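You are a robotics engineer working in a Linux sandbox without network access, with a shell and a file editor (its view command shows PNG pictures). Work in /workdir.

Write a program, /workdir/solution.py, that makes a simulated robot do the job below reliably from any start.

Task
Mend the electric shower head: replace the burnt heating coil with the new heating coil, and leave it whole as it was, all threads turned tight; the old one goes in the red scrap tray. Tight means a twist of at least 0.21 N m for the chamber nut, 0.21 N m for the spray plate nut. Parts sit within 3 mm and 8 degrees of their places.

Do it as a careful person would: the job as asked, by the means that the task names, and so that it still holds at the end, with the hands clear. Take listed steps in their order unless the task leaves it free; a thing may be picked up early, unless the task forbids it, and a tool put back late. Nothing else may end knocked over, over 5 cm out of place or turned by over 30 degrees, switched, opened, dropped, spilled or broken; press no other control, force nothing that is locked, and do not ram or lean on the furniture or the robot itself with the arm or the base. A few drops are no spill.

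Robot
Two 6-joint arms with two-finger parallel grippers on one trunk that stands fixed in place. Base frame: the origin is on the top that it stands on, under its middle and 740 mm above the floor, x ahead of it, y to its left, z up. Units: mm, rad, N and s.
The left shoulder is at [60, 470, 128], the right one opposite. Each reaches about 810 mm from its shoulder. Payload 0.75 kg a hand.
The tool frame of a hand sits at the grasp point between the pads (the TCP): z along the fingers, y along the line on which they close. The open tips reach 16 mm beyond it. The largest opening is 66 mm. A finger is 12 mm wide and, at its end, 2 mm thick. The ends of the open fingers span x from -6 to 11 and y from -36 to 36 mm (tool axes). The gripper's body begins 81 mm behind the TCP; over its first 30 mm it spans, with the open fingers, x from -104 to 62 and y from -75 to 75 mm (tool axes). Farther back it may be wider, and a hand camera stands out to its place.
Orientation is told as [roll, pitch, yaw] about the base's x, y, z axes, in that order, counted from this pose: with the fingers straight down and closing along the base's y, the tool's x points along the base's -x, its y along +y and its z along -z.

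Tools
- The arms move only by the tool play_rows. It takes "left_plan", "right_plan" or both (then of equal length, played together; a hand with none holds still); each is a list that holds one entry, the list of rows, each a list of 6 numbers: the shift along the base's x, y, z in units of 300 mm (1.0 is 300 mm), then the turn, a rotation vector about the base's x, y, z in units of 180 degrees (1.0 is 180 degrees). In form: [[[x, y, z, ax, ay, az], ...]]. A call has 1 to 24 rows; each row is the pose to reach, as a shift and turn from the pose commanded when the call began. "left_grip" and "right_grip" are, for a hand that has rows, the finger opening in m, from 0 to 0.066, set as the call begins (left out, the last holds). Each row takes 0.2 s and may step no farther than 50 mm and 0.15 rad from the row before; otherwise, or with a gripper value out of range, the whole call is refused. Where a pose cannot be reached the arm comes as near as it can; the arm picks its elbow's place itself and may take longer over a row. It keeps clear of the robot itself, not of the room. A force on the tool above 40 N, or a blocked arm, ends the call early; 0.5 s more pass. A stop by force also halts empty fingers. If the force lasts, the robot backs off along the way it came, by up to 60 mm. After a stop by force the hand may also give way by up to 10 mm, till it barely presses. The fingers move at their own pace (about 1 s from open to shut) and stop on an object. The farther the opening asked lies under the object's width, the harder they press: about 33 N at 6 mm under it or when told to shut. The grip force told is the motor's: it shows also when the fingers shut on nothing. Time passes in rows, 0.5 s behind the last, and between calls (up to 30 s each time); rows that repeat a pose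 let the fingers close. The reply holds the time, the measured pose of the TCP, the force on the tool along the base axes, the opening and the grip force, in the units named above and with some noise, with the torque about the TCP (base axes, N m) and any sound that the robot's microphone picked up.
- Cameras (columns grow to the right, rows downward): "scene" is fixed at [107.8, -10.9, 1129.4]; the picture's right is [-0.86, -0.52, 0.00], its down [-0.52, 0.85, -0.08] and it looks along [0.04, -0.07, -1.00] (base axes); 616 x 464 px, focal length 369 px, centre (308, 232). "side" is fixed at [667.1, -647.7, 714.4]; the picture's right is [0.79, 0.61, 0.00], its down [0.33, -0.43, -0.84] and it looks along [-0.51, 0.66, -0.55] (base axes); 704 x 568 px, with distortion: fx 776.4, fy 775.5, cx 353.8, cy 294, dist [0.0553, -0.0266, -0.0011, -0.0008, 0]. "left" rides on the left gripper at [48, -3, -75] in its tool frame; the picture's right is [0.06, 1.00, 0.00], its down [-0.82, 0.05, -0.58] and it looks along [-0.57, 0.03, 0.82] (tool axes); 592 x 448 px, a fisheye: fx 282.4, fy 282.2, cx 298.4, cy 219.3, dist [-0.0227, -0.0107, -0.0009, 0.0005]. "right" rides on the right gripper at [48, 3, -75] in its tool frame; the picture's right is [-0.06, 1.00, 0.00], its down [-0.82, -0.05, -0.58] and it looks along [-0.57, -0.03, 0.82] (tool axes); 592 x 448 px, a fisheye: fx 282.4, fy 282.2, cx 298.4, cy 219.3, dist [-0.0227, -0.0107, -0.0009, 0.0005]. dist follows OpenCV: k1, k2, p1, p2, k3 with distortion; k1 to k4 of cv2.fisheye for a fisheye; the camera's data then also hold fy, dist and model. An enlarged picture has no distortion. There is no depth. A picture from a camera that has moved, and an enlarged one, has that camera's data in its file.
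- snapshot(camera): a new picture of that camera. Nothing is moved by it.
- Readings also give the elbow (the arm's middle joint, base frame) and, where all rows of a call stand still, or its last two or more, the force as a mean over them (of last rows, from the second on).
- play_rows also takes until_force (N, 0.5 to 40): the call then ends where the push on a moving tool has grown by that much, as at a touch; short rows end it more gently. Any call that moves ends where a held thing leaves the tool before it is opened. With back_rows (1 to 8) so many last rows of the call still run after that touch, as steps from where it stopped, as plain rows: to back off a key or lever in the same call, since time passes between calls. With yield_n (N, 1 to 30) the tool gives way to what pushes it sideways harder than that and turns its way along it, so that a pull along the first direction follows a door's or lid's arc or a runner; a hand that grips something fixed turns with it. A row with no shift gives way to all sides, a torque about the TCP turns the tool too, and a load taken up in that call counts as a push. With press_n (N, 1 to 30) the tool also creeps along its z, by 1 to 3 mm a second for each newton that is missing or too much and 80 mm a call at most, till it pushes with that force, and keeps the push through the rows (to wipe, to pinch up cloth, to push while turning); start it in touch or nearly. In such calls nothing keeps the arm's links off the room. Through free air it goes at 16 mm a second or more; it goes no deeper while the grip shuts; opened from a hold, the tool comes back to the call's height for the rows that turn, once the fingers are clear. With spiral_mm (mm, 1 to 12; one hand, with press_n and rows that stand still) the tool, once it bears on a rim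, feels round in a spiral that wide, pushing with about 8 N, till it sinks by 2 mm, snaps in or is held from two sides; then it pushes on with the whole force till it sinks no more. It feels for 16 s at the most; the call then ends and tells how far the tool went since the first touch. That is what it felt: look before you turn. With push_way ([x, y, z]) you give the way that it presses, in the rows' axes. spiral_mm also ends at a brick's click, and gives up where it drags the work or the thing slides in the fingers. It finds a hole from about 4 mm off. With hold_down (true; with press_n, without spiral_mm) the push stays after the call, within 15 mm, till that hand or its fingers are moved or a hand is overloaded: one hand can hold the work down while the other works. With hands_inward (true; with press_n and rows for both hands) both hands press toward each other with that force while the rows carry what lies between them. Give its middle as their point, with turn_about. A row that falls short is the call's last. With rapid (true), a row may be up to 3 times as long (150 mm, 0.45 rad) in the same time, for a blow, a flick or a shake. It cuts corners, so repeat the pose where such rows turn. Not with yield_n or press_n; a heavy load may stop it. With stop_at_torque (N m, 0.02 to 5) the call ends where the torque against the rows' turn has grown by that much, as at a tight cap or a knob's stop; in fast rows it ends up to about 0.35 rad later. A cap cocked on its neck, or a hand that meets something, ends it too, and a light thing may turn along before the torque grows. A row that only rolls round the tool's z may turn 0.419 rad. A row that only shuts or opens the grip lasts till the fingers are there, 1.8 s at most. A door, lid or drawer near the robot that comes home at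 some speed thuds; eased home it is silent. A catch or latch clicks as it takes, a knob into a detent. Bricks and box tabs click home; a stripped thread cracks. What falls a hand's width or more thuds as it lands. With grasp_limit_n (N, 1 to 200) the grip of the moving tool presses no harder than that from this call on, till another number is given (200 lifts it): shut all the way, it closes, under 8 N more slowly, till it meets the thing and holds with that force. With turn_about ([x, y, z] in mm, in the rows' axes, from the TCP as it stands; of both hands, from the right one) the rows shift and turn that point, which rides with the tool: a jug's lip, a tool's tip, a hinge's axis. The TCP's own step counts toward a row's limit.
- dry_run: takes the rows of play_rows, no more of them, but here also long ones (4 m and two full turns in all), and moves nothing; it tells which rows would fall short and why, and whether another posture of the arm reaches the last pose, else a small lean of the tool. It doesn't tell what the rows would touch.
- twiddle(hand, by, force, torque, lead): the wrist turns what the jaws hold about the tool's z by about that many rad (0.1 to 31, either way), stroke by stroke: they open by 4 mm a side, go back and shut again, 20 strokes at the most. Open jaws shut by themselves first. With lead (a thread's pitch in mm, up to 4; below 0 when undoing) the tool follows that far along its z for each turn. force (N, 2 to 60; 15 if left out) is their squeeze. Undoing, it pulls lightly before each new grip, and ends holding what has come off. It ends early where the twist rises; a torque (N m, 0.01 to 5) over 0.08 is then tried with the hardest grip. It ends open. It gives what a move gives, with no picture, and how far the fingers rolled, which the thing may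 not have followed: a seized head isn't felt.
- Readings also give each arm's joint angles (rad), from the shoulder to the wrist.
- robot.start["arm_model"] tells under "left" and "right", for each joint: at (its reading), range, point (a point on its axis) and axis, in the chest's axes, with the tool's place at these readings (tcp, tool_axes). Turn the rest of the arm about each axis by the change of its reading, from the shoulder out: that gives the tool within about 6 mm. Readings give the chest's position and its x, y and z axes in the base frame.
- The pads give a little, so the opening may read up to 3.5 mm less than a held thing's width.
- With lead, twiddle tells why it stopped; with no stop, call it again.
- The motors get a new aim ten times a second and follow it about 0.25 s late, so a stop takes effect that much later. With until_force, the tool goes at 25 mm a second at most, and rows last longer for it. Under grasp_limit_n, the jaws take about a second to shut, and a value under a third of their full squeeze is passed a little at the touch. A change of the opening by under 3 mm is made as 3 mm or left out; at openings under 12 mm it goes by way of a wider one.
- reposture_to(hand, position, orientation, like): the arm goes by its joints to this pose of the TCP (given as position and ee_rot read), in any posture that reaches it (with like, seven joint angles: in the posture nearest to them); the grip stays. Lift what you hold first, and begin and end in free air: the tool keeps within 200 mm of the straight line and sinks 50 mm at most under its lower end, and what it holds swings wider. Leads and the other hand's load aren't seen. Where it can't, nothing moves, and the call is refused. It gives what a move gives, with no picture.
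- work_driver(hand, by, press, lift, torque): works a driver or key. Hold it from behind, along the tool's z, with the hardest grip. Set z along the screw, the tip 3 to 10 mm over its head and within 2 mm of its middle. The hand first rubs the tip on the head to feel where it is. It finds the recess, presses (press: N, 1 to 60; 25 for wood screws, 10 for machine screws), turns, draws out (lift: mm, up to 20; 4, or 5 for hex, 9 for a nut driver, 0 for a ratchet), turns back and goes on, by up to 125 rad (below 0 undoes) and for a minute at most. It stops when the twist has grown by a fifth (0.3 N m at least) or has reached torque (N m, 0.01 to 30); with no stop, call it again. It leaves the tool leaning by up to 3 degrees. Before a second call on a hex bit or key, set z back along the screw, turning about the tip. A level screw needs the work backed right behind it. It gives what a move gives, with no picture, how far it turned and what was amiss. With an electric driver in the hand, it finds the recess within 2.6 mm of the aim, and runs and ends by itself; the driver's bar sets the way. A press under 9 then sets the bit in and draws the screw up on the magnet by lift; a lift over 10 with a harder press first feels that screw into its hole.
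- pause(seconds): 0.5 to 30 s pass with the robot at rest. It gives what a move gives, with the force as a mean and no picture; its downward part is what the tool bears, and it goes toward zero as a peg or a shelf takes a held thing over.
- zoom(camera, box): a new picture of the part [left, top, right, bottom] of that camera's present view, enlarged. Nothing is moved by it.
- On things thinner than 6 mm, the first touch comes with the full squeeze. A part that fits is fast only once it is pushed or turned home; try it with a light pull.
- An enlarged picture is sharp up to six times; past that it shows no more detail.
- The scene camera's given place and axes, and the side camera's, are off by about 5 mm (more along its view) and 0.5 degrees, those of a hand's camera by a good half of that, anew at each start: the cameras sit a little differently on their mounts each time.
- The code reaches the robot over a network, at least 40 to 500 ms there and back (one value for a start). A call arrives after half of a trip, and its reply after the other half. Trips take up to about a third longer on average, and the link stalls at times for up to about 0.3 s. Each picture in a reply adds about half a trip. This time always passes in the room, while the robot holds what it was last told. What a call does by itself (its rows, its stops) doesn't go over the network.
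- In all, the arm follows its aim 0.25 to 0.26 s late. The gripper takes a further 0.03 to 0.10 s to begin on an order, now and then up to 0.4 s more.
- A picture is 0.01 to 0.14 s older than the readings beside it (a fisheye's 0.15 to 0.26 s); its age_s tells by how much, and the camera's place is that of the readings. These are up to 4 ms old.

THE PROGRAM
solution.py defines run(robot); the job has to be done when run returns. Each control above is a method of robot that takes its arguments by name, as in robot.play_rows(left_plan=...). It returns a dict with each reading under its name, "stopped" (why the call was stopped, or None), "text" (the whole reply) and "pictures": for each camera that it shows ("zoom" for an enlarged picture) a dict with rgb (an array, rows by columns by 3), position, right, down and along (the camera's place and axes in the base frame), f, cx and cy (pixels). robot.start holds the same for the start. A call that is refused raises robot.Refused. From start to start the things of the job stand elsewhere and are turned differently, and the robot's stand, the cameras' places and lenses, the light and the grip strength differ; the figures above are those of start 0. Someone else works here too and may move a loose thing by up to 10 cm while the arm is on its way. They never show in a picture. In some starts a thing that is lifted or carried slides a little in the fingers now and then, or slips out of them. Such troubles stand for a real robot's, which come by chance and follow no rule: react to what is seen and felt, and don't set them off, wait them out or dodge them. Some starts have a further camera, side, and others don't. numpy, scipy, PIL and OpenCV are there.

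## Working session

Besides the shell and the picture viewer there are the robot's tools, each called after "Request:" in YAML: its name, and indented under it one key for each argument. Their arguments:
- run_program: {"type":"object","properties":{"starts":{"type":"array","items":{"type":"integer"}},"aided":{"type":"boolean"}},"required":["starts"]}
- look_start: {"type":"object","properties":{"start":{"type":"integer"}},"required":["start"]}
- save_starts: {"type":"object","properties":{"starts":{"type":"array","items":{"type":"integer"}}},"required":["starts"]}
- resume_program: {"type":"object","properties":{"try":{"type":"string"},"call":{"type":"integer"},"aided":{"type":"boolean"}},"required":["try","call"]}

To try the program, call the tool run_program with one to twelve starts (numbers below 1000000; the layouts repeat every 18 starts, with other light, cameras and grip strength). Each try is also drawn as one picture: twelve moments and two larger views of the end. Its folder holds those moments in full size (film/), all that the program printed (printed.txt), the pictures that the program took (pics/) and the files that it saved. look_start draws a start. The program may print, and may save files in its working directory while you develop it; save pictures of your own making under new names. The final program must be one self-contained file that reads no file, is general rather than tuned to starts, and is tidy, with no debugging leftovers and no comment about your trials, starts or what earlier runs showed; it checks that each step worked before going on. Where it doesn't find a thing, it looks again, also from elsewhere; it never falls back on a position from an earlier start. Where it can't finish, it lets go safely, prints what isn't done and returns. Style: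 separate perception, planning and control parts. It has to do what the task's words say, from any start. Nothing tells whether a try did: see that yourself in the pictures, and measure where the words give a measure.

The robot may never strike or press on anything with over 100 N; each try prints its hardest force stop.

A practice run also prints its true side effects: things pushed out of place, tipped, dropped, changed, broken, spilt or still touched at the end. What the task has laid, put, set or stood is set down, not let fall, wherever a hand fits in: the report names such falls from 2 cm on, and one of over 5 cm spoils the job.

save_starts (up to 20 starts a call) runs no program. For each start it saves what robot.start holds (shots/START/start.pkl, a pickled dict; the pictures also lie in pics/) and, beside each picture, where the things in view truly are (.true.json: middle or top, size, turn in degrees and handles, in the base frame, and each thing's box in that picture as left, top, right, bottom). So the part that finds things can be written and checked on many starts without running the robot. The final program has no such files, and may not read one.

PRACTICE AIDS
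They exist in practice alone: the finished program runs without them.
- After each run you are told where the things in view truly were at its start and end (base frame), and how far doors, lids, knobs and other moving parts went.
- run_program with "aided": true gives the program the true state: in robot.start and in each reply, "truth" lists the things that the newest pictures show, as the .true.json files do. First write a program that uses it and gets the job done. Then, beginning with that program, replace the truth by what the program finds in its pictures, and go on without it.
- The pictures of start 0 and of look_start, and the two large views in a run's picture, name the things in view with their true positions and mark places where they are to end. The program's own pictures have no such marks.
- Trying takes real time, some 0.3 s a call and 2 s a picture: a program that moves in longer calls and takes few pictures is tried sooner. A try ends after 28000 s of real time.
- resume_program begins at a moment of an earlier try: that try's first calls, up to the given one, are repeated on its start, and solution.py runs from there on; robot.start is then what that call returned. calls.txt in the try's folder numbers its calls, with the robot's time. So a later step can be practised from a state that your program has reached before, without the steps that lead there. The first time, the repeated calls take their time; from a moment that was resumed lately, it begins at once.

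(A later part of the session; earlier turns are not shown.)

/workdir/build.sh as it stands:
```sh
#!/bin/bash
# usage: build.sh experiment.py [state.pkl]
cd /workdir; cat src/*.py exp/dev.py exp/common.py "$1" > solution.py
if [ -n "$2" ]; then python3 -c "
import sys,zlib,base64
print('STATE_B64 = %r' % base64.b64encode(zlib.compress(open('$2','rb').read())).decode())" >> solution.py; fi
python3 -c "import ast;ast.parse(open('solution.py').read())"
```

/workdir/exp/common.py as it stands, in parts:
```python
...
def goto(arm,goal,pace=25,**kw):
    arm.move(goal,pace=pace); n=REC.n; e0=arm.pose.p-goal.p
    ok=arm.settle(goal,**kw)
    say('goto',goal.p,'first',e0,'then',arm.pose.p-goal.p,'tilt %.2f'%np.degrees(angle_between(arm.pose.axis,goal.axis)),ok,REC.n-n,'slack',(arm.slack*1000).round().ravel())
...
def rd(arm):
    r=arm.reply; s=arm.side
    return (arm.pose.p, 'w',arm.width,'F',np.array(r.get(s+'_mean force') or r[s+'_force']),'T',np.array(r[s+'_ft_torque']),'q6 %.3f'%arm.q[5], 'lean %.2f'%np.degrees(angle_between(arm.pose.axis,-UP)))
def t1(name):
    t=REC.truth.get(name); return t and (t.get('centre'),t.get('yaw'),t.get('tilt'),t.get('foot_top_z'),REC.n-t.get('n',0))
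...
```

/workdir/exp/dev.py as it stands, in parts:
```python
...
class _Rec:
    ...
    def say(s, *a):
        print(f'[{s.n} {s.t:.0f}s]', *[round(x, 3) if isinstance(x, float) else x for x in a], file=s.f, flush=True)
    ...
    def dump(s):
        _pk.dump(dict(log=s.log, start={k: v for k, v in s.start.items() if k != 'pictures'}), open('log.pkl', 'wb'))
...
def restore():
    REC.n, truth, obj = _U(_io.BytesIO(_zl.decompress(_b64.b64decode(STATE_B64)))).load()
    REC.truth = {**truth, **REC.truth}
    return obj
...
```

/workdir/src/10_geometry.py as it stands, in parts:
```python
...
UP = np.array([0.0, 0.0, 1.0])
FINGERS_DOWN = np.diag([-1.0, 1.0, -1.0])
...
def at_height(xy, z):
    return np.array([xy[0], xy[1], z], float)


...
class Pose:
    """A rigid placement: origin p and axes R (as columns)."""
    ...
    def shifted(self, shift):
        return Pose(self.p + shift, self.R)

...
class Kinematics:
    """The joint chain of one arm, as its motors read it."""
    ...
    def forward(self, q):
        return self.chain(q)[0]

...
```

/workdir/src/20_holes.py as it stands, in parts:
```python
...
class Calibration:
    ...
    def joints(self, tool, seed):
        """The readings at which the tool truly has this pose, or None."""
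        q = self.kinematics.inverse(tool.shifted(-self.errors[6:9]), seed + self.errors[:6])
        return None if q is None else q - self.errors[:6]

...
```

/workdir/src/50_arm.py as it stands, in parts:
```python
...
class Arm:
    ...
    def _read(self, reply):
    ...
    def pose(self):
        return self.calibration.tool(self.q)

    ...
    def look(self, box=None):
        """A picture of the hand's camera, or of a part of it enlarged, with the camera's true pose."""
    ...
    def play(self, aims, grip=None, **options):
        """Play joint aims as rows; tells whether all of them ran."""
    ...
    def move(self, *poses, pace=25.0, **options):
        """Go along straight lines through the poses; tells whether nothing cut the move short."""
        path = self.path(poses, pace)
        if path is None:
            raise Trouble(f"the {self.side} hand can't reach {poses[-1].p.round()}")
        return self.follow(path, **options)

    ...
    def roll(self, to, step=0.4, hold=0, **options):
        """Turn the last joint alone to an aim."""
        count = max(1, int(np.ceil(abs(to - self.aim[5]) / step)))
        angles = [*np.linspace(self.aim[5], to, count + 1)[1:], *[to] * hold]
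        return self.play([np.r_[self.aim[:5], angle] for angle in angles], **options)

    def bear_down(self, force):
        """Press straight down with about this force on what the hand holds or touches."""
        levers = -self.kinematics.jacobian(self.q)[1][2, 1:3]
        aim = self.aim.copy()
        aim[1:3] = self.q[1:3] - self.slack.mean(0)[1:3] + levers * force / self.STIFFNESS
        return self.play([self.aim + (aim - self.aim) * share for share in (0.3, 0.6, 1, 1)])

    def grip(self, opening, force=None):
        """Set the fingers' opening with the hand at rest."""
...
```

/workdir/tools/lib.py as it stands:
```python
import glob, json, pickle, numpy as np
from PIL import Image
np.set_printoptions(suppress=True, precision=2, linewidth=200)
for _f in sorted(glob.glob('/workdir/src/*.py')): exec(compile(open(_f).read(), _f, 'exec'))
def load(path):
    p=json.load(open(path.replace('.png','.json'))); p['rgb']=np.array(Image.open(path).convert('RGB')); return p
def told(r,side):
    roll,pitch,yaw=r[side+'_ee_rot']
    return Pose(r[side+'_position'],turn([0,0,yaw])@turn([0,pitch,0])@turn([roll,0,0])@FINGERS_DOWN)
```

```bash
cd /workdir; python3 - <<'E'
import pickle,numpy as np
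exec(open('tools/lib.py').read())
D=pickle.load(open(f'runs/018_start2/log.pkl','rb'))
J=pickle.load(open(f'runs/018_start2/joints.pkl','rb'))
plays=[x for x in D['log'] if x[1]=='play_rows']
print(len(J),len(plays))
i=0
np.set_printoptions(suppress=True, precision=1, linewidth=200)
for side,q0,a0,aims,q,w in J:
    i+=int(np.ceil(len(aims)/24)); n,name,kw,r=plays[i-1]
    if 70<=n<=140: print(n,len(aims),'daim',(aims[-1]-a0)*1000,'dq',(q-q0)*1000,'trail',(q-aims[-1])*1000,'w',w,np.array(r['left_position']))
    if n>112: break
E
```

```text
287 289
70 3 daim [ -0.8  -5.9  25.1  11.8 -25.9 -11.6] dq [ -0.3  -2.4   5.5   7.9 -13.9  -9.3] trail [ 0.6 36.2 -2.9 -2.4  4.9 -0.2] w 65.9 [132.1  -1.1 138.6]
71 3 daim [-0.7 -1.2  6.6 -8.1 -3.9  9.3] dq [-1.2 -3.6  8.8 -3.8 -3.7  2.6] trail [ 0.1 33.8 -0.7  1.9  5.2 -6.9] w 65.9 [133.2   0.5 137.7]
72 1 daim [0. 0. 0. 0. 0. 0.] dq [ 0.6 -1.1  1.1 -3.7 -0.6  5.3] trail [ 0.7 32.7  0.4 -1.8  4.5 -1.6] w 28.8 [133.6   0.7 137.9]
73 2 daim [0. 0. 0. 0. 0. 0.] dq [-0.  -0.4  0.6 -0.  -0.2 -0. ] trail [ 0.7 32.4  1.  -1.8  4.3 -1.6] w 28.8 [133.6   0.8 137.9]
74 4 daim [ 0.  35.2  2.2  0.   0.   0. ] dq [ 0.2 -1.6  2.6  0.8 -4.6 -1.9] trail [ 0.9 -4.4  1.4 -1.  -0.3 -3.5] w 28.8 [133.4   0.5 137.9]
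75 14 daim [   0.     0.     0.     0.     0.  5560.5] dq [   1.6   -3.     2.6   -2.4   -4.1 5555.2] trail [ 2.4 -7.4  4.  -3.4 -4.4 -8.8] w 28.8 [133.2   0.3 138.6]
76 4 daim [  0.  -26.3  -8.6   0.    0.    0. ] dq [-0.4 -0.   0.3  0.9  0.1  1.5] trail [ 2.  18.9 12.9 -2.5 -4.3 -7.3] w 28.8 [133.2   0.4 138.5]
77 1 daim [0. 0. 0. 0. 0. 0.] dq [-4.1 -0.9  1.1  1.6 -1.7  0.7] trail [-2.  18.  14.  -0.9 -6.  -6.6] w 43.8 [134.8   0.6 138.6]
78 14 daim [    0.     0.     0.     0.     0. -5600.] dq [   -0.7     0.4    -1.4     0.2     3.6 -5592. ] trail [-2.8 18.4 12.6 -0.7 -2.4  1.4] w 43.8 [135.    1.  138.8]
79 3 daim [ 0.   0.   0.  13.7 -9.3  0. ] dq [-0.1 -0.6  0.3  8.2 -6.8 -2.4] trail [-2.8 17.8 12.9 -6.2  0.1 -1. ] w 43.8 [133.6  -0.5 139. ]
80 3 daim [  4.9  23.3 -21.5 -13.4  23.3  39.8] dq [  5.5   7.3 -11.7  -8.5  18.   42.6] trail [-2.3  1.8 22.7 -1.3 -5.3  1.7] w 43.8 [132.6  -0.  139. ]
81 1 daim [0. 0. 0. 0. 0. 0.] dq [-1.1  1.9 -1.4 -2.8  0.5 -1.6] trail [-3.4  3.7 21.4 -4.  -4.8  0.1] w 28.8 [133.7  -0.1 138.5]
82 2 daim [0. 0. 0. 0. 0. 0.] dq [ 0. -0.  0. -0.  0.  0.] trail [-3.4  3.7 21.4 -4.  -4.8  0.1] w 28.8 [133.7  -0.1 138.5]
83 4 daim [ 0.   7.  23.3  0.   0.   0. ] dq [-0.  -0.7  1.1 -0.  -0.3  2. ] trail [-3.4 -4.  -0.9 -4.1 -5.1  2.1] w 28.8 [133.7   0.1 138.5]
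84 14 daim [   0.     0.     0.     0.     0.  5560.2] dq [  -0.7   -2.3    1.2    4.5   -1.4 5543.6] trail [ -4.1  -6.3   0.4   0.4  -6.5 -14.5] w 28.8 [133.2   0.1 139.2]
85 4 daim [  0.  -24.7 -11.5   0.    0.    0. ] dq [ 0.9 -0.2  0.4 -2.2 -0.5 11.3] trail [-3.2 18.2 12.3 -1.7 -7.  -3.2] w 28.8 [133.2   0.1 139.2]
86 1 daim [0. 0. 0. 0. 0. 0.] dq [ 2.   0.3 -0.2 -0.1 -0.1  2. ] trail [-1.3 18.5 12.1 -1.8 -7.1 -1.3] w 43.8 [132.3  -0.1 139.1]
87 14 daim [    0.     0.     0.     0.     0. -5600.] dq [   -2.5    -0.7     1.      1.3     2.2 -5595.8] trail [-3.8 17.9 13.1 -0.5 -4.9  2.9] w 43.8 [133.1   0.7 139.1]
88 1 daim [0. 0. 0. 0. 0. 0.] dq [ 0.4 -1.1  1.9 -2.6 -2.  -1.1] trail [-3.4 16.7 15.  -3.1 -6.9  1.8] w 28.7 [133.4   0.8 139.1]
89 2 daim [0. 0. 0. 0. 0. 0.] dq [-0.  -0.3  0.5 -0.  -0.1  2. ] trail [-3.4 16.4 15.4 -3.1 -7.   3.8] w 28.7 [133.4   0.9 139.1]
90 4 daim [ 0.  19.7 17.4  0.   0.   0. ] dq [-0.2 -3.   4.7  0.9 -5.3 -2.2] trail [ -3.6  -6.2   2.8  -2.2 -12.4   1.6] w 28.7 [133.3   1.  139.1]
91 14 daim [   0.    0.    0.    0.    0. 5600.] dq [  -0.5   -1.1   -0.9    0.4    1.8 5589.4] trail [ -4.1  -7.3   1.9  -1.9 -10.5  -9. ] w 28.7 [133.5   1.2 139.9]
92 4 daim [  0.  -25.8 -10.    0.    0.    0. ] dq [ 0.6  0.5 -1.1 -2.1  3.2  4.7] trail [-3.6 18.9 10.8 -4.  -7.3 -4.3] w 28.7 [133.6   1.6 140. ]
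93 1 daim [0. 0. 0. 0. 0. 0.] dq [-0.3  0.2  1.3  3.5  0.8 -0.9] trail [-3.9 19.1 12.1 -0.5 -6.5 -5.1] w 43.7 [133.    2.  139.5]
94 14 daim [    0.     0.     0.     0.     0. -5600.] dq [   -0.1    -1.3     2.      0.8    -0.9 -5587.2] trail [-4.  17.8 14.1  0.3 -7.4  7.7] w 43.7 [132.8   2.3 139.5]
95 3 daim [  0.    0.    0.    0.  -20.2   0. ] dq [  0.7   0.4  -0.7  -2.6 -13.9  -8.6] trail [-3.4 18.2 13.5 -2.3 -1.1 -0.9] w 43.7 [133.4  -0.6 139.6]
96 3 daim [ -4.8  23.8 -22.3   7.7  24.2  35.6] dq [-0.2  4.3 -6.9  6.9 13.5 33.3] trail [  1.3  -1.2  28.8  -3.1 -11.8  -3.2] w 43.7 [132.    0.2 139.5]
97 3 daim [  0.    0.    0.   -8.7 -13.    0. ] dq [  0.1   8.4 -13.5  -4.1   3.6   5.7] trail [ 1.5  7.2 15.3  1.6  4.8  2.5] w 43.7 [133.1  -2.3 139.6]
98 1 daim [0. 0. 0. 0. 0. 0.] dq [-3.6 -1.5  2.2 -3.1 -6.  -1.9] trail [-2.1  5.7 17.5 -1.5 -1.2  0.6] w 27.9 [135.5  -2.6 139.7]
99 2 daim [0. 0. 0. 0. 0. 0.] dq [0. 0. 0. 0. 0. 0.] trail [-2.1  5.7 17.5 -1.5 -1.2  0.6] w 27.9 [135.5  -2.6 139.7]
100 4 daim [ 0.  10.3 17.9  0.   0.   0. ] dq [ 0.1 -1.4  2.9 -0.  -1.5  0.1] trail [-2.1 -6.   2.5 -1.5 -2.7  0.7] w 27.7 [135.4  -2.2 139.5]
101 14 daim [   0.     0.     0.     0.     0.  5564.4] dq [  11.    -4.2    1.6    3.6  -11.4 5554.1] trail [  8.9 -10.2   4.    2.1 -14.   -9.7] w 27.7 [129.8  -4.9 141.1]
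102 4 daim [  0.  -27.5  -9.5   0.    0.    0. ] dq [-0.6 -0.8  0.9 -0.4  0.1  7.5] trail [  8.4  16.5  14.4   1.7 -13.9  -2.2] w 27.6 [130.1  -4.6 141.2]
103 1 daim [0. 0. 0. 0. 0. 0.] dq [-10.1   0.9  -1.9  -0.4   8.2  -2.4] trail [-1.7 17.4 12.5  1.3 -5.7 -4.5] w 43.5 [134.8  -2.7 141.3]
104 14 daim [    0.     0.     0.     0.     0. -5600.] dq [   -1.     -1.2     1.3    -3.4     0.7 -5590.7] trail [-2.7 16.2 13.8 -2.1 -5.   4.8] w 43.5 [135.8  -2.1 141.5]
105 3 daim [ 3.6 19.1  0.   7.5 19.4 36. ] dq [ 2.9  3.2  1.5  8.1 14.3 27.3] trail [ -3.4   0.3  15.2  -1.5 -10.1  -3.9] w 43.5 [132.4   0.6 139.4]
106 1 daim [0. 0. 0. 0. 0. 0.] dq [ 7.7  2.4  0.8 -0.8  0.3  0.9] trail [ 4.3  2.7 16.  -2.3 -9.8 -3.1] w 27.6 [128.9   0.3 138. ]
107 2 daim [0. 0. 0. 0. 0. 0.] dq [0. 0. 0. 0. 0. 0.] trail [ 4.3  2.7 16.  -2.3 -9.8 -3.1] w 27.6 [128.9   0.3 138. ]
108 4 daim [ 0.   7.  16.3  0.   0.   0. ] dq [ 0.7  0.3  0.2 -0.  -0.5  0.7] trail [  5.   -4.   -0.1  -2.3 -10.3  -2.4] w 27.4 [128.6   0.2 137.8]
109 14 daim [   0.    0.    0.    0.    0. 5564.] dq [ -21.8   -5.7    4.3   -3.1   11.1 5553.2] trail [-16.9  -9.7   4.2  -5.4   0.9 -13.1] w 27.6 [139.    5.2 139.2]
110 4 daim [  0.  -27.1  -9.3   0.    0.    0. ] dq [ 1.8  0.4 -0.9 -0.1  0.8  7.8] trail [-15.1  17.8  12.6  -5.4   1.6  -5.4] w 27.6 [138.2   5.  139.3]
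111 1 daim [0. 0. 0. 0. 0. 0.] dq [ 10.8  -1.4   6.    0.4 -11.7   3.1] trail [ -4.3  16.3  18.6  -5.  -10.1  -2.3] w 43.5 [133.2   3.3 138.2]
112 14 daim [    0.     0.     0.     0.     0. -5600.] dq [   -0.2    -0.9    -0.8     3.5     7.4 -5594.9] trail [-4.5 15.5 17.8 -1.5 -2.7  2.9] w 43.5 [132.4   4.5 138.8]
113 3 daim [ -0.   19.4 -23.3  -5.6 -11.1  36.7] dq [ -0.   10.6 -21.8  -5.   -8.7  25.8] trail [-4.5  6.7 19.3 -1.  -0.3 -8. ] w 43.5 [134.4  -2.4 140.4]
```

```bash
cd /workdir; cat > tools/aimat.py <<'E'
import pickle,numpy as np,sys
def aims(run,call):
    D=pickle.load(open(f'runs/{run}/log.pkl','rb')); J=pickle.load(open(f'runs/{run}/joints.pkl','rb'))
    plays=[x for x in D['log'] if x[1]=='play_rows']; i=0; out={}
    for side,q0,a0,a,q,w in J:
        i+=int(np.ceil(len(a)/24))
        if plays[i-1][0]>call: break
        out[side]=a[-1].tolist()
    return out
if __name__=='__main__': print(aims(sys.argv[1],int(sys.argv[2])))
E
grep -n goto runs/018_start3/trace.txt | cut -c1-120 | sed -n 9,10p; A=$(python3 tools/aimat.py 018_start3 229); cat > exp/e12.py <<E

AIMS=$A
def experiment(robot):
    L,Rr,c=restore(); L._read(robot.start); L.aim=np.array(AIMS['left']); REC.n=229
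    c=at_height(REC.truth['chamber nut']['centre'],0); say(c,*rd(L))
    home=L.pose
    L.move(Pose(at_height(home.p,165),home.R),pace=8)
    log=[]
    def step(d,rows=1):
        L.play([L.aim+d]*rows); log.append((REC.t,L.aim.copy(),L.q.copy()))
    way=np.array([0.3,1,-1,0.3,0.5,0.3])
    for sgn,n,size in [(1,4,0.012),(1,8,0.002),(0,3,0),(-1,3,0.010),(-1,10,0.002),(0,3,0),(1,1,0.040),(0,3,0),(-1,1,0.040),(0,3,0),(1,1,0.033),(0,2,0),(1,3,0.001),(-1,1,0.036),(0,2,0)]:
        for k in range(n): step(sgn*size*way)
    _pk.dump(log,open('id.pkl','wb'))
    goto(L,home.shifted(UP*20),tries=2); goto(L,Pose(at_height(c,92),home.R),pace=6,tries=5)
    L.grip(0,200); say('grip',*rd(L)); z0=L.pose.p[2]
    def steps(tag,d,n):
        out=[]; q0=L.q[5]
        for k in range(n):
            L.roll(L.aim[5]+d); out.append('%.0f/%.0f'%((L.aim-L.q)[5]*1000,(L.q[5]-q0)*1000))
            if z0-L.pose.p[2]>2.5: break
        say(tag,' '.join(out),'F %.1f T %.2f'%(L.reply['left_force'][2],L.twist),'sink %.1f'%(z0-L.pose.p[2]),L.width,t1('chamber nut')[:2],t1('shower head body')[:2])
    L.bear_down(8); steps('undo',0.015,8)
    L.roll(L.q[5]); L.bear_down(12); steps('undo',0.015,8); steps('undo',0.05,4)
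    L.roll(L.q[5]); L.bear_down(16); steps('undo',0.015,8); steps('undo',0.05,4); steps('undo',0.2,5)
    L.look()
E
./build.sh exp/e12.py runs/018_start3/state_0327_coil.pkl
```

```text
68:[223 335s] goto [ 19. 158. 165.] first [-0.21  0.93 -4.31] then [ 1.   -0.44 -1.39] tilt 0.55 False 1 slack [-10.  -1
69:[229 344s] goto [ 19. 158.  91.] first [ 0.29  1.06 -0.04] then [-0.31 -0.2   1.  ] tilt 0.15 False 5 slack [-10.  -2
```

Request:
resume_program:
  try: "018_start3"
  call: 229
  aided: true

```text
start 3: the program ran to its end; ended at 393 s after 52 calls; force stops 0; side effects: none; picture: runs/019_start3/film.png
truly, at the start (base frame, mm): shower head body middle [66.0, 145.0, 64.0], turned -103.0 degrees; spreader bowl middle [44.0, 150.0, 74.0], turned -103.0 degrees; spray plate middle [44.0, 150.0, 103.0], turned -103.0 degrees; new heating coil middle [74.0, -270.0, 29.0], turned -75.0 degrees; spray plate nut middle [44.0, 150.0, 123.0], turned -103.0 degrees; scrap tray top [235.0, -245.0, 4.0], turned -95.0 degrees; red scrap tray middle [235.0, -245.0, 13.0], turned -95.0 degrees; shower head leaflet middle [452.0, 7.0, 133.0], turned -79.0 degrees
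truly, at the end (base frame, mm): shower head body middle [41.0, 154.0, 64.0], turned -100.0 degrees; spreader bowl middle [150.0, 290.0, 28.0], turned -70.0 degrees; spray plate middle [269.0, 198.0, 13.0], turned -55.0 degrees; new heating coil middle [74.0, -270.0, 29.0], turned -75.0 degrees; spray plate nut middle [179.0, 165.0, 7.0], turned -25.0 degrees; scrap tray top [235.0, -245.0, 4.0], turned -95.0 degrees; spare coil board middle [63.0, -224.0, 5.0], turned -112.0 degrees; red scrap tray middle [235.0, -245.0, 13.0], turned -95.0 degrees
, line 572, in run
    experiment(REC)
    ~~~~~~~~~~^^^^^
  File "solution.py", line 648, in experiment
    goto(L,home.shifted(UP*20),tries=2); goto(L,Pose(at_height(c,92),home.R),pace=6,tries=5)
                                         ~~~~^^^^^^^^^^^^^^^^^^^^^^^^^^^^^^^^^^^^^^^^^^^^^^^
  File "solution.py", line 607, in goto
    arm.move(goal,pace=pace); n=REC.n; e0=arm.pose.p-goal.p
    ~~~~~~~~^^^^^^^^^^^^^^^^
  File "solution.py", line 461, in move
    raise Trouble(f"the {self.side} hand can't reach {poses[-1].p.round()}")
<run_path>.Trouble: the left hand can't reach [256. 331.  92.]
```

```bash
cd /workdir; python3 - <<'E'
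import pickle,numpy as np
np.set_printoptions(suppress=True, precision=1, linewidth=200)
L=pickle.load(open('runs/019_start3/id.pkl','rb'))
pa,pq=L[0][1],L[0][2]
for t,a,q in L:
    print('%.1f'%t,'da2 %5.1f'%((a-pa)[1]*1000),' '.join('%6.1f'%v for v in (q-pq)*1000),' | ',' '.join('%6.1f'%v for v in (q-a)*1000)); pa,pq=a,q
E
```

```text
347.9 da2   0.0    0.0    0.0    0.0    0.0    0.0    0.0  |    -8.6    5.1   22.1   -2.6   -7.9  -13.1
348.8 da2  12.0    2.2    5.1  -13.0    3.5    7.1   10.2  |   -10.0   -1.9   21.2   -2.7   -6.8   -6.5
349.7 da2  12.0    4.1   11.4  -11.8   -0.5    5.9    4.1  |    -9.5   -2.5   21.3   -6.8   -6.9   -6.0
350.5 da2  12.0    3.8   16.1  -17.4    7.9    9.3    2.0  |    -9.2    1.6   16.0   -2.5   -3.6   -7.6
351.4 da2   2.0    1.5    0.5   -1.2   -0.0    0.8    1.4  |    -8.4    0.1   16.8   -3.1   -3.8   -6.7
352.3 da2   2.0    0.9   -0.1   -1.3   -0.0    1.4    0.9  |    -8.1   -2.0   17.5   -3.7   -3.4   -6.5
353.1 da2   2.0    2.1    0.7    1.3   -0.1   -1.9    2.2  |    -6.5   -3.3   20.7   -4.4   -6.3   -4.9
354.0 da2   2.0   -1.4    7.9   -7.5    1.0    5.6   -1.7  |    -8.6    2.6   15.2   -4.0   -1.7   -7.2
354.9 da2   2.0   -0.1    1.5   -2.4    0.6    2.8   -0.3  |    -9.3    2.0   14.9   -4.0    0.1   -8.1
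355.7 da2   2.0    0.7    1.9   -1.4   -0.0   -0.4    0.7  |    -9.3    1.9   15.5   -4.6   -1.3   -8.1
356.6 da2   2.0    2.2    5.1   -4.4    0.3    0.3    0.1  |    -7.7    5.0   13.0   -4.9   -2.1   -8.5
357.5 da2   2.0    0.3   -0.6    0.4   -0.6   -1.7    0.4  |    -8.0    2.4   15.4   -6.1   -4.8   -8.7
358.3 da2   0.0    0.2    0.3   -0.7   -0.0    0.4    0.2  |    -7.8    2.7   14.7   -6.1   -4.4   -8.5
359.2 da2   0.0   -0.0    0.3   -0.6    0.0    0.4   -0.1  |    -7.8    3.0   14.1   -6.1   -4.0   -8.5
360.1 da2   0.0    0.2    0.3   -0.7   -0.0    0.4    0.2  |    -7.6    3.3   13.4   -6.1   -3.6   -8.3
360.9 da2 -10.0   -1.4   -0.6    0.7    0.0   -0.1   -1.4  |    -6.0   12.7    4.1   -3.1    1.3   -6.7
361.9 da2 -10.0   -1.0   -3.8    9.7   -3.2   -2.8   -0.3  |    -4.0   18.9    3.8   -3.3    3.5   -4.0
362.8 da2 -10.0   -1.9   -6.9    6.4    0.4   -5.0   -1.9  |    -2.9   22.0    0.2    0.0    3.5   -2.9
363.6 da2  -2.0   -0.7   -1.2    2.7   -0.0   -1.5    0.4  |    -3.0   22.8    0.9    0.6    3.0   -1.9
364.5 da2  -2.0   -0.3   -0.3    0.7    0.0   -0.4   -0.2  |    -2.6   24.5   -0.4    1.2    3.7   -1.6
365.3 da2  -2.0   -1.9   -1.5    2.6    0.0   -1.2   -1.9  |    -3.9   25.1    0.2    1.9    3.4   -2.9
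366.2 da2  -2.0   -1.6   -2.7    1.3    1.3   -1.2   -0.8  |    -4.9   24.4   -0.5    3.8    3.3   -3.1
367.1 da2  -2.0    0.7   -1.4    3.2   -1.3    0.7    0.9  |    -3.7   25.0    0.7    3.1    5.0   -1.6
367.9 da2  -2.0   -0.2   -6.6    5.8   -7.4   -5.3    1.4  |    -3.3   20.4    4.5   -3.7    0.7    0.5
368.8 da2  -2.0    0.0   -0.1    1.2   -0.0   -1.0    0.1  |    -2.6   22.3    3.7   -3.1    0.6    1.1
369.7 da2  -2.0    0.2   -1.4    2.6   -0.0   -1.2    0.3  |    -1.8   22.9    4.3   -2.5    0.5    2.0
370.5 da2  -2.0   -0.6   -1.8   -0.4   -0.3    1.2   -0.6  |    -1.8   23.1    1.9   -2.2    2.7    2.0
371.4 da2  -2.0   -0.3   -0.5   -0.4    0.0    1.0   -0.3  |    -1.5   24.5   -0.5   -1.6    4.6    2.3
372.3 da2   0.0   -0.3   -0.4    0.4    0.0   -0.0   -0.3  |    -1.7   24.2   -0.1   -1.6    4.6    2.0
373.1 da2   0.0    0.0   -0.3    0.3   -0.0   -0.0    0.1  |    -1.7   23.8    0.3   -1.6    4.6    2.1
374.0 da2   0.0   -0.3   -0.4    0.4    0.0   -0.0   -0.3  |    -1.9   23.5    0.7   -1.6    4.5    1.8
374.9 da2  40.0    6.1   15.1  -19.0    7.6   11.0    3.3  |    -7.8   -1.4   21.7   -6.0   -4.4   -6.8
375.8 da2   0.0    0.2    0.9   -1.7    0.0    0.8    0.1  |    -7.6   -0.6   20.0   -6.0   -3.7   -6.7
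376.7 da2   0.0   -0.0    0.3   -0.6    0.0    0.4   -0.1  |    -7.7   -0.3   19.4   -6.0   -3.3   -6.8
377.6 da2   0.0   -0.9   -0.1   -0.3    2.0   -0.3   -1.3  |    -8.6   -0.4   19.1   -4.0   -3.6   -8.0
378.4 da2 -40.0   -8.9  -16.9   22.0   -7.9  -10.1   -6.0  |    -5.4   22.7    1.1    0.1    6.3   -2.1
379.3 da2   0.0   -0.2   -0.6    1.0    0.0   -0.4   -0.2  |    -5.7   22.1    2.1    0.1    5.9   -2.3
380.1 da2   0.0    0.6   -0.1    0.2   -1.0    0.3    0.8  |    -5.0   22.0    2.3   -0.9    6.2   -1.4
381.0 da2   0.0   -0.3    0.0    0.3    0.0   -0.3   -0.3  |    -5.3   22.0    2.6   -0.9    5.9   -1.7
381.9 da2  33.0    9.8    4.2   -6.7    2.1   -0.1    8.4  |    -5.4   -6.8   28.9   -8.7  -10.7   -3.3
382.7 da2   0.0    0.1    4.3   -4.9    0.6    5.6    0.9  |    -5.3   -2.5   24.0   -8.1   -5.1   -2.4
383.6 da2   0.0   -0.3    2.0   -3.6    0.0    1.6   -0.4  |    -5.7   -0.5   20.5   -8.1   -3.5   -2.8
384.5 da2   1.0   -0.0    0.2   -0.9    0.0    0.7   -0.1  |    -6.0   -1.2   20.6   -8.4   -3.3   -3.2
385.3 da2   1.0    2.5    2.6   -1.9   -0.3    1.5    0.5  |    -3.8    0.4   19.7   -9.0   -2.3   -3.0
386.2 da2   1.0   -0.3   -0.7   -1.0    3.2   -1.5    1.1  |    -4.4   -1.3   19.7   -6.1   -4.3   -2.2
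387.1 da2 -36.0   -7.7  -13.9   18.6   -6.9  -10.0   -6.1  |    -1.4   20.7    2.4   -2.2    3.7    2.5
387.9 da2   0.0   -0.6   -0.4    0.5    0.0   -0.1   -0.6  |    -1.9   20.3    2.8   -2.2    3.6    2.0
388.8 da2   0.0    0.0   -0.3    0.6   -0.0   -0.4    0.1  |    -1.9   20.1    3.4   -2.2    3.3    2.0
```

```bash
cd /workdir; python3 - <<'E'
import pickle,numpy as np
np.set_printoptions(suppress=True, precision=1, linewidth=200)
D=pickle.load(open('runs/019_start3/log.pkl','rb'))
L=pickle.load(open('runs/019_start3/id.pkl','rb'))
R=[x for x in D['log'] if x[1]=='play_rows'][1:len(L)+1]
p=None
for (t,a,q),(n,_,kw,r) in list(zip(L,R))[3:28]+list(zip(L,R))[39:43]:
    raw=np.array(r['left_joint angles'])[[0,1,3,4,5,6]]
    cur=(raw,np.array(r['left_position']),np.array(r['left_ee_rot']),np.array(r['left_elbow']))
    if p: print('%.1f'%t,'cmd',np.array(kw['left_plan'][0][0][:3])*300,' '.join('%3.0f'%v for v in (cur[0]-p[0])*1000),'|',cur[1]-p[1],(cur[2]-p[2])*1000,cur[3]-p[3])
    p=cur
E
```

```text
351.4 cmd [-0.4 -0.4 -0.1]   2   2  -2   0   2   0 | [-0.5 -0.1  0.2] [0. 0. 0.] [0. 0. 0.]
352.3 cmd [-0.4 -0.4 -0.1]   0   0   0   0   0   1 | [-0.3  0.   0.4] [0. 0. 0.] [0. 0. 0.]
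353.1 cmd [-0.4 -0.4 -0.1]   3   2  -2   0   0   2 | [-0.7  0.  -0.6] [0. 0. 0.] [ 0. -1.  0.]
354.0 cmd [-0.4 -0.4 -0.1]   0   7  -5   0   5   0 | [ 0.1 -1.2 -0.4] [-1. -6.  0.] [-0.8 -2.1  0. ]
354.9 cmd [-0.4 -0.4 -0.1]   0   0  -2   0   0   0 | [-0.1 -0.1  0.2] [ 0. -2.  0.] [0. 0. 0.]
355.7 cmd [-0.4 -0.4 -0.1]   0   3  -1   0   0   0 | [-0.3 -0.5 -0.2] [0. 0. 0.] [-0.2 -0.8 -0.1]
356.6 cmd [-0.4 -0.3 -0.1]   2   4  -4   0   0   2 | [-1.  -1.2 -0.4] [ 0. -1. -2.] [ 0.  -1.1  0.1]
357.5 cmd [-0.4 -0.3 -0.1]   0   1  -2   0   0   0 | [ 0.  -0.2  0.1] [0. 2. 0.] [0. 0. 0.]
358.3 cmd [0. 0. 0.]   0   0   0   0   0   0 | [-0.1 -0.1  0.1] [0. 0. 0.] [0. 0. 0.]
359.2 cmd [0. 0. 0.]   0   0   0   0   0   0 | [ 0.  -0.1  0.1] [0. 0. 0.] [0. 0. 0.]
360.1 cmd [0. 0. 0.]   2   0  -1   0   0   0 | [-0.1 -0.1  0.1] [0. 0. 0.] [0. 0. 0.]
360.9 cmd [1.9 1.8 0.4]  -2   0   0   0   0  -2 | [0.5 0.1 0. ] [0. 0. 0.] [0. 0. 0.]
361.9 cmd [1.9 1.8 0.4]  -2  -3  10  -2  -2  -2 | [ 1.3  1.9 -1.6] [-4. -2.  0.] [ 0.   1.1 -0.1]
362.8 cmd [1.9 1.8 0.3]  -3  -9   7   0  -5  -1 | [0.7 0.9 0.4] [2. 5. 0.] [1.  1.8 0.1]
363.6 cmd [0.4 0.4 0.1]   0  -2   2   0  -2   0 | [ 0.3  0.4 -0.4] [0. 0. 1.] [ 0.   1.1 -0.1]
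364.5 cmd [0.4 0.4 0.1]   0   0   2   0   0   0 | [ 0.1  0.1 -0.1] [0. 0. 0.] [0. 0. 0.]
365.3 cmd [0.4 0.4 0.1]  -2  -1   1   0  -1  -2 | [ 0.7  0.4 -0.3] [0. 0. 0.] [0. 0. 0.]
366.2 cmd [0.4 0.4 0.1]  -2  -2   2   0   0   0 | [0.3 0.2 0.5] [2. 2. 1.] [0.  0.8 0. ]
367.1 cmd [0.4 0.4 0.1]   0  -2   4   0   0   0 | [ 0.2  1.  -0.5] [-2. -2.  0.] [0. 0. 0.]
367.9 cmd [0.4 0.4 0.1]   0  -5   3  -9  -4   2 | [1.6 0.5 0.5] [-5.  8.  0.] [0.  2.2 0.2]
368.8 cmd [0.4 0.4 0.1]   0   0   2   0  -2   0 | [ 0.   0.1 -0.3] [0. 0. 0.] [0. 0. 0.]
369.7 cmd [0.4 0.4 0.1]   0  -2   3   0  -1   0 | [ 0.   0.5 -0.3] [0. 0. 0.] [0. 0. 0.]
370.5 cmd [0.4 0.4 0.1]   0  -3   0   0   0   0 | [0.3 0.2 0.7] [0. 1. 0.] [0.2 1.  0. ]
371.4 cmd [0.4 0.4 0.1]   0   0   2   0   0  -2 | [0.1 0.1 0.3] [0. 0. 0.] [0.8 1.2 0.7]
381.9 cmd [-6.2 -5.9 -1.1]   5   3  -7   4   3   5 | [-2.6 -0.4  0.5] [ 3.  0. -1.] [-1.  -1.2 -0.8]
382.7 cmd [0. 0. 0.]   0   4  -3   0   5   0 | [-0.2 -0.3  0. ] [-1. -5.  1.] [ 0.1 -2.1  0. ]
383.6 cmd [0. 0. 0.]   0   1  -6   0   2   0 | [ 0.  -0.7  0.4] [0. 0. 0.] [0. 0. 0.]
384.5 cmd [-0.2 -0.2 -0. ]   0   0   0   0   2   0 | [ 0.  -0.1  0.2] [0. 0. 0.] [0. 0. 0.]
```

```bash
cd /workdir; python3 - <<'E'
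import pickle,numpy as np
exec(open('tools/lib.py').read())
np.set_printoptions(suppress=True, precision=1, linewidth=200)
D=pickle.load(open('runs/019_start3/log.pkl','rb'))
L=pickle.load(open('runs/019_start3/id.pkl','rb'))
st=pickle.load(open('shots/3/start.pkl','rb'))
K=Kinematics(st['arm_model']['left'],np.array(st['chest position']))
R=[x for x in D['log'] if x[1]=='play_rows'][1:len(L)+1]
for (t,a,q),(n,_,kw,r) in list(zip(L,R)):
    P=K.forward(a); M=P.R@FINGERS_DOWN
    ang=np.array([np.arctan2(M[2, 1], M[2, 2]), -np.arcsin(M[2, 0]), np.arctan2(M[1, 0], M[0, 0])])
    raw=np.array(r['left_joint angles'])[[0,1,3,4,5,6]]
    print('%.1f'%t,P.p,np.array(r['left_position']),ang*1000,np.array(r['left_ee_rot'])*1000,((raw-a)*1000).round())
E
```

```text
347.9 [ 15.6 144.3 188.3] [ 19.4 147.5 180. ] [ -16.2   62.9 1719.7] [ -25.   45. 1714.] [-10.   5.  22.  -3.  -9. -15.]
348.8 [ 13.3 142.2 188. ] [ 17.7 145.6 182.2] [ -14.4   56.2 1720.5] [ -21.   45. 1723.] [-10.  -2.  22.  -3.  -8.  -6.]
349.7 [ 11.1 140.  187.6] [ 16.1 143.4 182. ] [ -12.7   49.5 1721.3] [ -23.   40. 1723.] [-10.  -3.  21.  -7.  -7.  -6.]
350.5 [  8.8 137.9 187.1] [ 12.8 140.5 181.8] [ -11.1   42.7 1722.1] [ -18.   30. 1723.] [-10.   0.  16.  -1.  -4.  -8.]
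351.4 [  8.4 137.6 187.1] [ 12.3 140.4 182. ] [ -10.8   41.6 1722.2] [ -18.   30. 1723.] [-9.  0. 16. -2. -3. -8.]
352.3 [  8.  137.2 187. ] [ 12.  140.4 182.4] [ -10.5   40.4 1722.4] [ -18.   30. 1723.] [-9. -2. 18. -3. -4. -8.]
353.1 [  7.6 136.9 186.9] [ 11.3 140.4 181.8] [ -10.2   39.3 1722.5] [ -18.   30. 1723.] [-7. -2. 18. -3. -5. -6.]
354.0 [  7.2 136.5 186.8] [ 11.4 139.2 181.4] [ -10.    38.2 1722.6] [ -19.   24. 1723.] [-7.  3. 15. -4. -1. -7.]
354.9 [  6.8 136.2 186.7] [ 11.3 139.1 181.6] [  -9.7   37.1 1722.7] [ -19.   22. 1723.] [-8.  1. 15. -4. -2. -8.]
355.7 [  6.5 135.8 186.7] [ 11.  138.6 181.4] [  -9.4   35.9 1722.8] [ -19.   22. 1723.] [-9.  2. 16. -5. -3. -8.]
356.6 [  6.1 135.5 186.6] [ 10.  137.4 181. ] [  -9.2   34.8 1723. ] [ -19.   21. 1721.] [-7.  4. 14. -6. -4. -7.]
357.5 [  5.7 135.1 186.5] [ 10.  137.2 181.1] [  -8.9   33.7 1723.1] [ -19.   23. 1721.] [-8.  3. 14. -6. -5. -7.]
358.3 [  5.7 135.1 186.5] [  9.9 137.1 181.2] [  -8.9   33.7 1723.1] [ -19.   23. 1721.] [-8.  3. 14. -6. -5. -7.]
359.2 [  5.7 135.1 186.5] [  9.9 137.  181.3] [  -8.9   33.7 1723.1] [ -19.   23. 1721.] [-8.  3. 14. -6. -5. -7.]
360.1 [  5.7 135.1 186.5] [  9.8 136.9 181.4] [  -8.9   33.7 1723.1] [ -19.   23. 1721.] [-6.  3. 13. -6. -5. -7.]
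360.9 [  7.6 136.9 186.9] [ 10.3 137.  181.4] [ -10.2   39.3 1722.5] [ -19.   23. 1721.] [-5. 13.  3. -3.  0. -6.]
361.9 [  9.5 138.6 187.3] [ 11.6 138.9 179.8] [ -11.6   45.  1721.9] [ -23.   21. 1721.] [-4. 20.  3. -2.  3. -5.]
362.8 [ 11.4 140.4 187.6] [ 12.3 139.8 180.2] [ -13.    50.6 1721.2] [ -21.   26. 1721.] [-4. 21.  0.  1.  3. -3.]
363.6 [ 11.8 140.8 187.7] [ 12.6 140.2 179.8] [ -13.3   51.7 1721.1] [ -21.   26. 1722.] [-3. 21.  0.  1.  2. -3.]
364.5 [ 12.2 141.1 187.8] [ 12.7 140.3 179.7] [ -13.6   52.8 1720.9] [ -21.   26. 1722.] [-3. 23.  0.  2.  3. -2.]
365.3 [ 12.6 141.5 187.8] [ 13.4 140.7 179.4] [ -13.9   54.  1720.8] [ -21.   26. 1722.] [-4. 24. -1.  3.  3. -4.]
366.2 [ 12.9 141.8 187.9] [ 13.7 140.9 179.9] [ -14.1   55.1 1720.7] [ -19.   28. 1723.] [-5. 24. -1.  3.  4. -3.]
367.1 [ 13.3 142.2 188. ] [ 13.9 141.9 179.4] [ -14.4   56.2 1720.5] [ -21.   26. 1723.] [-5. 24.  1.  4.  5. -2.]
367.9 [ 13.7 142.5 188. ] [ 15.5 142.4 179.9] [ -14.7   57.3 1720.4] [ -26.   34. 1723.] [-4. 21.  2. -5.  2.  0.]
368.8 [ 14.1 142.9 188.1] [ 15.5 142.5 179.6] [ -15.    58.4 1720.2] [ -26.   34. 1723.] [-4. 23.  2. -4.  1.  1.]
369.7 [ 14.4 143.3 188.1] [ 15.5 143.  179.3] [ -15.3   59.6 1720.1] [ -26.   34. 1723.] [-3. 23.  3. -3.  1.  1.]
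370.5 [ 14.8 143.6 188.2] [ 15.8 143.2 180. ] [ -15.6   60.7 1720. ] [ -26.   35. 1723.] [-2. 22.  1. -3.  2.  2.]
371.4 [ 15.2 144.  188.3] [ 15.9 143.3 180.3] [ -15.9   61.8 1719.8] [ -26.   35. 1723.] [-2. 24.  1. -2.  3.  1.]
372.3 [ 15.2 144.  188.3] [ 16.  143.4 180.3] [ -15.9   61.8 1719.8] [ -26.   35. 1723.] [-2. 24.  1. -2.  3.  1.]
373.1 [ 15.2 144.  188.3] [ 16.  143.5 180.3] [ -15.9   61.8 1719.8] [ -26.   35. 1723.] [-2. 22.  1. -2.  3.  1.]
374.0 [ 15.2 144.  188.3] [ 16.1 143.6 180.3] [ -15.9   61.8 1719.8] [ -26.   35. 1723.] [-2. 22.  1. -2.  3.  1.]
374.9 [  7.6 136.9 186.9] [ 12.1 140.8 180.9] [ -10.2   39.3 1722.5] [ -21.   26. 1722.] [-9. -1. 20. -5. -5. -8.]
375.8 [  7.6 136.9 186.9] [ 12.  140.5 181.1] [ -10.2   39.3 1722.5] [ -21.   26. 1722.] [-9. -1. 20. -5. -3. -8.]
376.7 [  7.6 136.9 186.9] [ 12.  140.4 181.2] [ -10.2   39.3 1722.5] [ -21.   26. 1722.] [-9. -1. 18. -5. -3. -8.]
377.6 [  7.6 136.9 186.9] [ 11.9 140.3 181.3] [ -10.2   39.3 1722.5] [ -19.   26. 1722.] [-9. -1. 18. -5. -3. -8.]
378.4 [ 15.2 144.  188.3] [ 17.  144.  180.4] [ -15.9   61.8 1719.8] [ -25.   33. 1723.] [-5. 22.  1. -0.  4. -1.]
379.3 [ 15.2 144.  188.3] [ 17.1 144.2 180.3] [ -15.9   61.8 1719.8] [ -25.   33. 1723.] [-5. 22.  3. -0.  4. -1.]
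380.1 [ 15.2 144.  188.3] [ 17.1 144.3 180.3] [ -15.9   61.8 1719.8] [ -26.   33. 1723.] [-5. 22.  3. -0.  4. -1.]
381.0 [ 15.2 144.  188.3] [ 17.2 144.3 180.2] [ -15.9   61.8 1719.8] [ -26.   33. 1723.] [-5. 20.  3. -0.  4. -1.]
381.9 [  9.  138.1 187.2] [ 13.3 142.9 180.8] [ -11.2   43.3 1722. ] [ -23.   35. 1722.] [ -7.  -6.  27.  -8. -10.  -4.]
382.7 [  9.  138.1 187.2] [ 13.1 142.6 180.8] [ -11.2   43.3 1722. ] [ -24.   30. 1723.] [-7. -2. 24. -8. -5. -4.]
383.6 [  9.  138.1 187.2] [ 13.1 141.9 181.2] [ -11.2   43.3 1722. ] [ -24.   30. 1723.] [-7. -1. 18. -8. -3. -4.]
384.5 [  8.8 137.9 187.1] [ 13.1 141.8 181.4] [ -11.1   42.7 1722.1] [ -24.   30. 1723.] [-7. -2. 19. -8. -2. -5.]
385.3 [  8.6 137.7 187.1] [ 12.3 141.6 181.1] [ -10.9   42.1 1722.2] [ -25.   28. 1721.] [-3. -1. 20. -9. -2. -3.]
386.2 [  8.4 137.6 187.1] [ 11.7 141.2 181.6] [ -10.8   41.6 1722.2] [ -21.   30. 1723.] [-4. -2. 18. -6. -3. -3.]
387.1 [ 15.2 144.  188.3] [ 16.1 144.  180.7] [ -15.9   61.8 1719.8] [ -26.   37. 1723.] [-2. 20.  1. -2.  3.  3.]
387.9 [ 15.2 144.  188.3] [ 16.3 144.1 180.7] [ -15.9   61.8 1719.8] [ -26.   37. 1723.] [-2. 20.  3. -2.  3.  3.]
388.8 [ 15.2 144.  188.3] [ 16.3 144.2 180.6] [ -15.9   61.8 1719.8] [ -26.   37. 1723.] [-2. 20.  3. -2.  3.  3.]
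```

```bash
cd /workdir; python3 - <<'E'
s=open('exp/e12.py').read()
s=s.replace("c=at_height(REC.truth['chamber nut']['centre'],0); say(c,*rd(L))","c=np.array([19,158,0.])")
s=s.replace("L.play([L.aim+d]*rows);","a=L.aim+d; L.play([a+[0,0,0,0,0,0.02],a]);")
s=s.replace("[(1,4,0.012),(1,8,0.002),(0,3,0),(-1,3,0.010),(-1,10,0.002),(0,3,0),(1,1,0.040),(0,3,0),(-1,1,0.040),(0,3,0),(1,1,0.033),(0,2,0),(1,3,0.001),(-1,1,0.036),(0,2,0)]",
"[(1,3,0.016),(1,10,0.002),(-1,2,0.016),(-1,10,0.002),(1,1,0.033),(0,1,0),(-1,1,0.036),(0,1,0)]")
open('exp/e12.py','w').write(s)
E
./build.sh exp/e12.py runs/018_start3/state_0327_coil.pkl
```

```text
(no output)
```

Request:
resume_program:
  try: "018_start3"
  call: 229
  aided: true

```text
start 3: the program ran to its end; ended at 422 s after 74 calls; force stops 0; side effects: shower nut is still touched; picture: runs/020_start3/film.png
truly, at the start (base frame, mm): shower head body middle [66.0, 145.0, 64.0], turned -103.0 degrees; spreader bowl middle [44.0, 150.0, 74.0], turned -103.0 degrees; spray plate middle [44.0, 150.0, 103.0], turned -103.0 degrees; new heating coil middle [74.0, -270.0, 29.0], turned -75.0 degrees; spray plate nut middle [44.0, 150.0, 123.0], turned -103.0 degrees; scrap tray top [235.0, -245.0, 4.0], turned -95.0 degrees; red scrap tray middle [235.0, -245.0, 13.0], turned -95.0 degrees; shower head leaflet middle [452.0, 7.0, 133.0], turned -79.0 degrees
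truly, at the end (base frame, mm): shower head body middle [41.0, 157.0, 64.0], turned -96.0 degrees; heating chamber middle [18.0, 159.0, 47.0], turned -96.0 degrees; spreader bowl middle [150.0, 290.0, 28.0], turned -70.0 degrees; spray plate middle [269.0, 198.0, 13.0], turned -55.0 degrees; new heating coil middle [74.0, -270.0, 29.0], turned -75.0 degrees; chamber nut middle [18.0, 159.0, 78.0], turned -95.0 degrees; spray plate nut middle [179.0, 165.0, 7.0], turned -25.0 degrees; scrap tray top [235.0, -245.0, 4.0], turned -95.0 degrees; spare coil board middle [63.0, -224.0, 5.0], turned -112.0 degrees; red scrap tray middle [235.0, -245.0, 13.0], turned -95.0 degrees
```

```bash
cd /workdir; cat runs/020_start3/trace.txt | cut -c1-300; python3 - <<'E'
import pickle,numpy as np
np.set_printoptions(suppress=True, precision=1, linewidth=200)
D=pickle.load(open('runs/020_start3/log.pkl','rb'))
L=pickle.load(open('runs/020_start3/id.pkl','rb'))
R=[x for x in D['log'] if x[1]=='play_rows'][1:len(L)+1]
pa=L[0][1]
for (t,a,q),(n,_,kw,r) in list(zip(L,R)):
    raw=np.array(r['left_joint angles'])[[0,1,3,4,5,6]]
    print('%3.0f'%((a-pa)[1]*1000),' '.join('%3.0f'%v for v in (raw-a)*1000),' | ',' '.join('%5.1f'%v for v in (q-a)*1000)); pa=a
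E
```

```text
[262 382s] goto [ 18.89 157.7  112.  ] first [0.75 0.13 1.56] then [ 0.53  1.5  -1.48] tilt 0.54 False 2 slack [-10.  -1.   7.  -3. -12. -13.  -6.  17.  44.   7.  -1.   0.]
[266 388s] goto [ 19. 158.  92.] first [ 0.79 -0.56  0.75] then [ 0.01 -0.21 -0.1 ] tilt 0.32 True 3 slack [-10.  -0.   7.  -3.  -7.  -9.  -6.  17.  38.   7.   1.  -2.]
[268 390s] grip [ 19.5  157.91  91.99] w 31.1 F [-0.33 -3.14  0.08] T [-0.16  0.16  0.03] q6 -2.846 lean 0.27
[277 399s] undo 17/-0 30/2 40/7 13/49 15/62 12/79 23/84 16/106 F 5.1 T 0.10 sink 0.0 30.0 ([19.0, 159.0, 78.0], -100.0) ([41.0, 155.0, 64.0], -100.0)
[287 408s] undo 14/-0 16/12 28/15 23/35 29/44 25/64 33/70 39/79 F 11.2 T 0.20 sink 0.8 29.6 ([19.0, 159.0, 78.0], -100.0) ([41.0, 155.0, 64.0], -100.0)
[291 412s] undo 32/56 50/89 53/135 57/182 F 12.0 T 0.35 sink 1.9 29.6 ([18.0, 159.0, 78.0], -97.0) ([41.0, 156.0, 64.0], -97.0)
[300 420s] undo 15/0 29/0 42/3 45/14 50/25 59/30 58/46 F 17.2 T 0.37 sink 2.6 30.0 ([18.0, 159.0, 78.0], -96.0) ([41.0, 156.0, 64.0], -96.0)
[301 421s] undo 60/48 F 16.3 T 0.37 sink 3.1 30.0 ([18.0, 159.0, 78.0], -96.0) ([41.0, 156.0, 64.0], -96.0)
[302 422s] undo 30/231 F 14.3 T 0.13 sink 4.2 29.2 ([18.0, 159.0, 78.0], -95.0) ([41.0, 157.0, 64.0], -96.0)
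  0  -7   4  15  -1  -2  -2  |   -7.0   4.9  15.1  -1.3  -0.0  -2.4
 16  -9   1  17  -4  -3   0  |   -9.2   1.8  17.9  -3.5  -2.1  -1.2
 16  -8   2  16  -6  -2  -3  |   -7.7   2.6  16.2  -6.8  -1.2  -2.2
  2  -9   2  14  -2  -1  -3  |   -8.2   0.3  16.1  -1.6  -1.7  -3.9
  2  -6   1  16  -3  -2  -4  |   -4.9   1.6  17.5  -3.5  -2.8  -3.3
  2  -7  -1  18  -1  -3   1  |   -6.6  -0.1  18.8  -2.3  -3.9   1.6
  2  -7   3  13  -2   1  -9  |   -7.7   3.0  14.0  -1.1   1.3  -9.0
  2  -8   1  15  -2  -4  -3  |   -7.3   0.2  16.9  -2.5  -4.7  -1.4
  2  -9   2  17  -2  -3  -3  |   -8.8   2.9  17.0  -2.4  -3.4  -2.9
  2  -9   2  16  -4  -4  -2  |   -8.5   0.6  17.4  -4.7  -4.0  -0.4
  2  -8   7   9  -1   2  -5  |   -8.7   7.0  10.2  -2.0   2.1  -5.3
  2  -8   5  11  -2  -1  -5  |   -8.3   4.8  13.0  -1.6   0.1  -5.1
  2  -7   3  13  -0  -2   0  |   -7.6   3.2  13.9  -0.7  -1.6   1.4
-16  -2  19   2  -1   1   1  |   -3.2  19.1   3.2  -1.3   0.8   0.9
-16  -3  21   6  -3  -1   1  |   -3.8  20.3   5.7  -4.2  -2.1   0.0
 -2  -3  16  11  -2  -6  -0  |   -3.5  16.1  11.3  -3.5  -5.8  -0.6
 -2  -2  18   9  -6  -5  -5  |   -3.5  17.2   9.6  -3.8  -4.1  -5.4
 -2  -7  18   7  -3  -2   1  |   -6.7  17.6   7.7  -4.0  -0.1   1.5
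 -2  -6  17   6  -2  -1  -1  |   -6.8  16.7   7.3  -2.0  -0.3  -0.8
 -2  -5  17   6  -4  -2   2  |   -5.0  16.9   6.3  -3.4  -1.0   3.4
 -2  -5  19   6  -3  -2   5  |   -5.3  19.0   5.5  -2.8  -1.4   3.1
 -2  -4  16   9  -3  -3  -2  |   -4.1  15.7   8.5  -3.0  -3.0  -0.4
 -2  -2  16   7  -5  -2   4  |   -1.6  17.9   6.3  -4.4  -1.2   3.4
 -2  -3  18   5  -3  -1   1  |   -3.1  19.0   5.2  -1.8  -1.0   0.6
 -2  -2  15  10  -4  -4   0  |   -1.2  14.6  10.7  -4.4  -4.3   1.3
 33  -7  -1  22  -2  -7  -5  |   -7.7  -1.9  24.8  -1.9  -9.6  -4.1
  0  -7   1  17  -6  -2  -3  |   -7.2   2.6  16.5  -5.1  -2.6  -4.1
-36  -3  18   5  -3   2  -4  |   -4.1  17.3   6.3  -2.4   1.6  -4.0
  0  -4  16   9  -3  -2  -4  |   -4.8  15.6   8.5  -3.3  -1.9  -4.4
```

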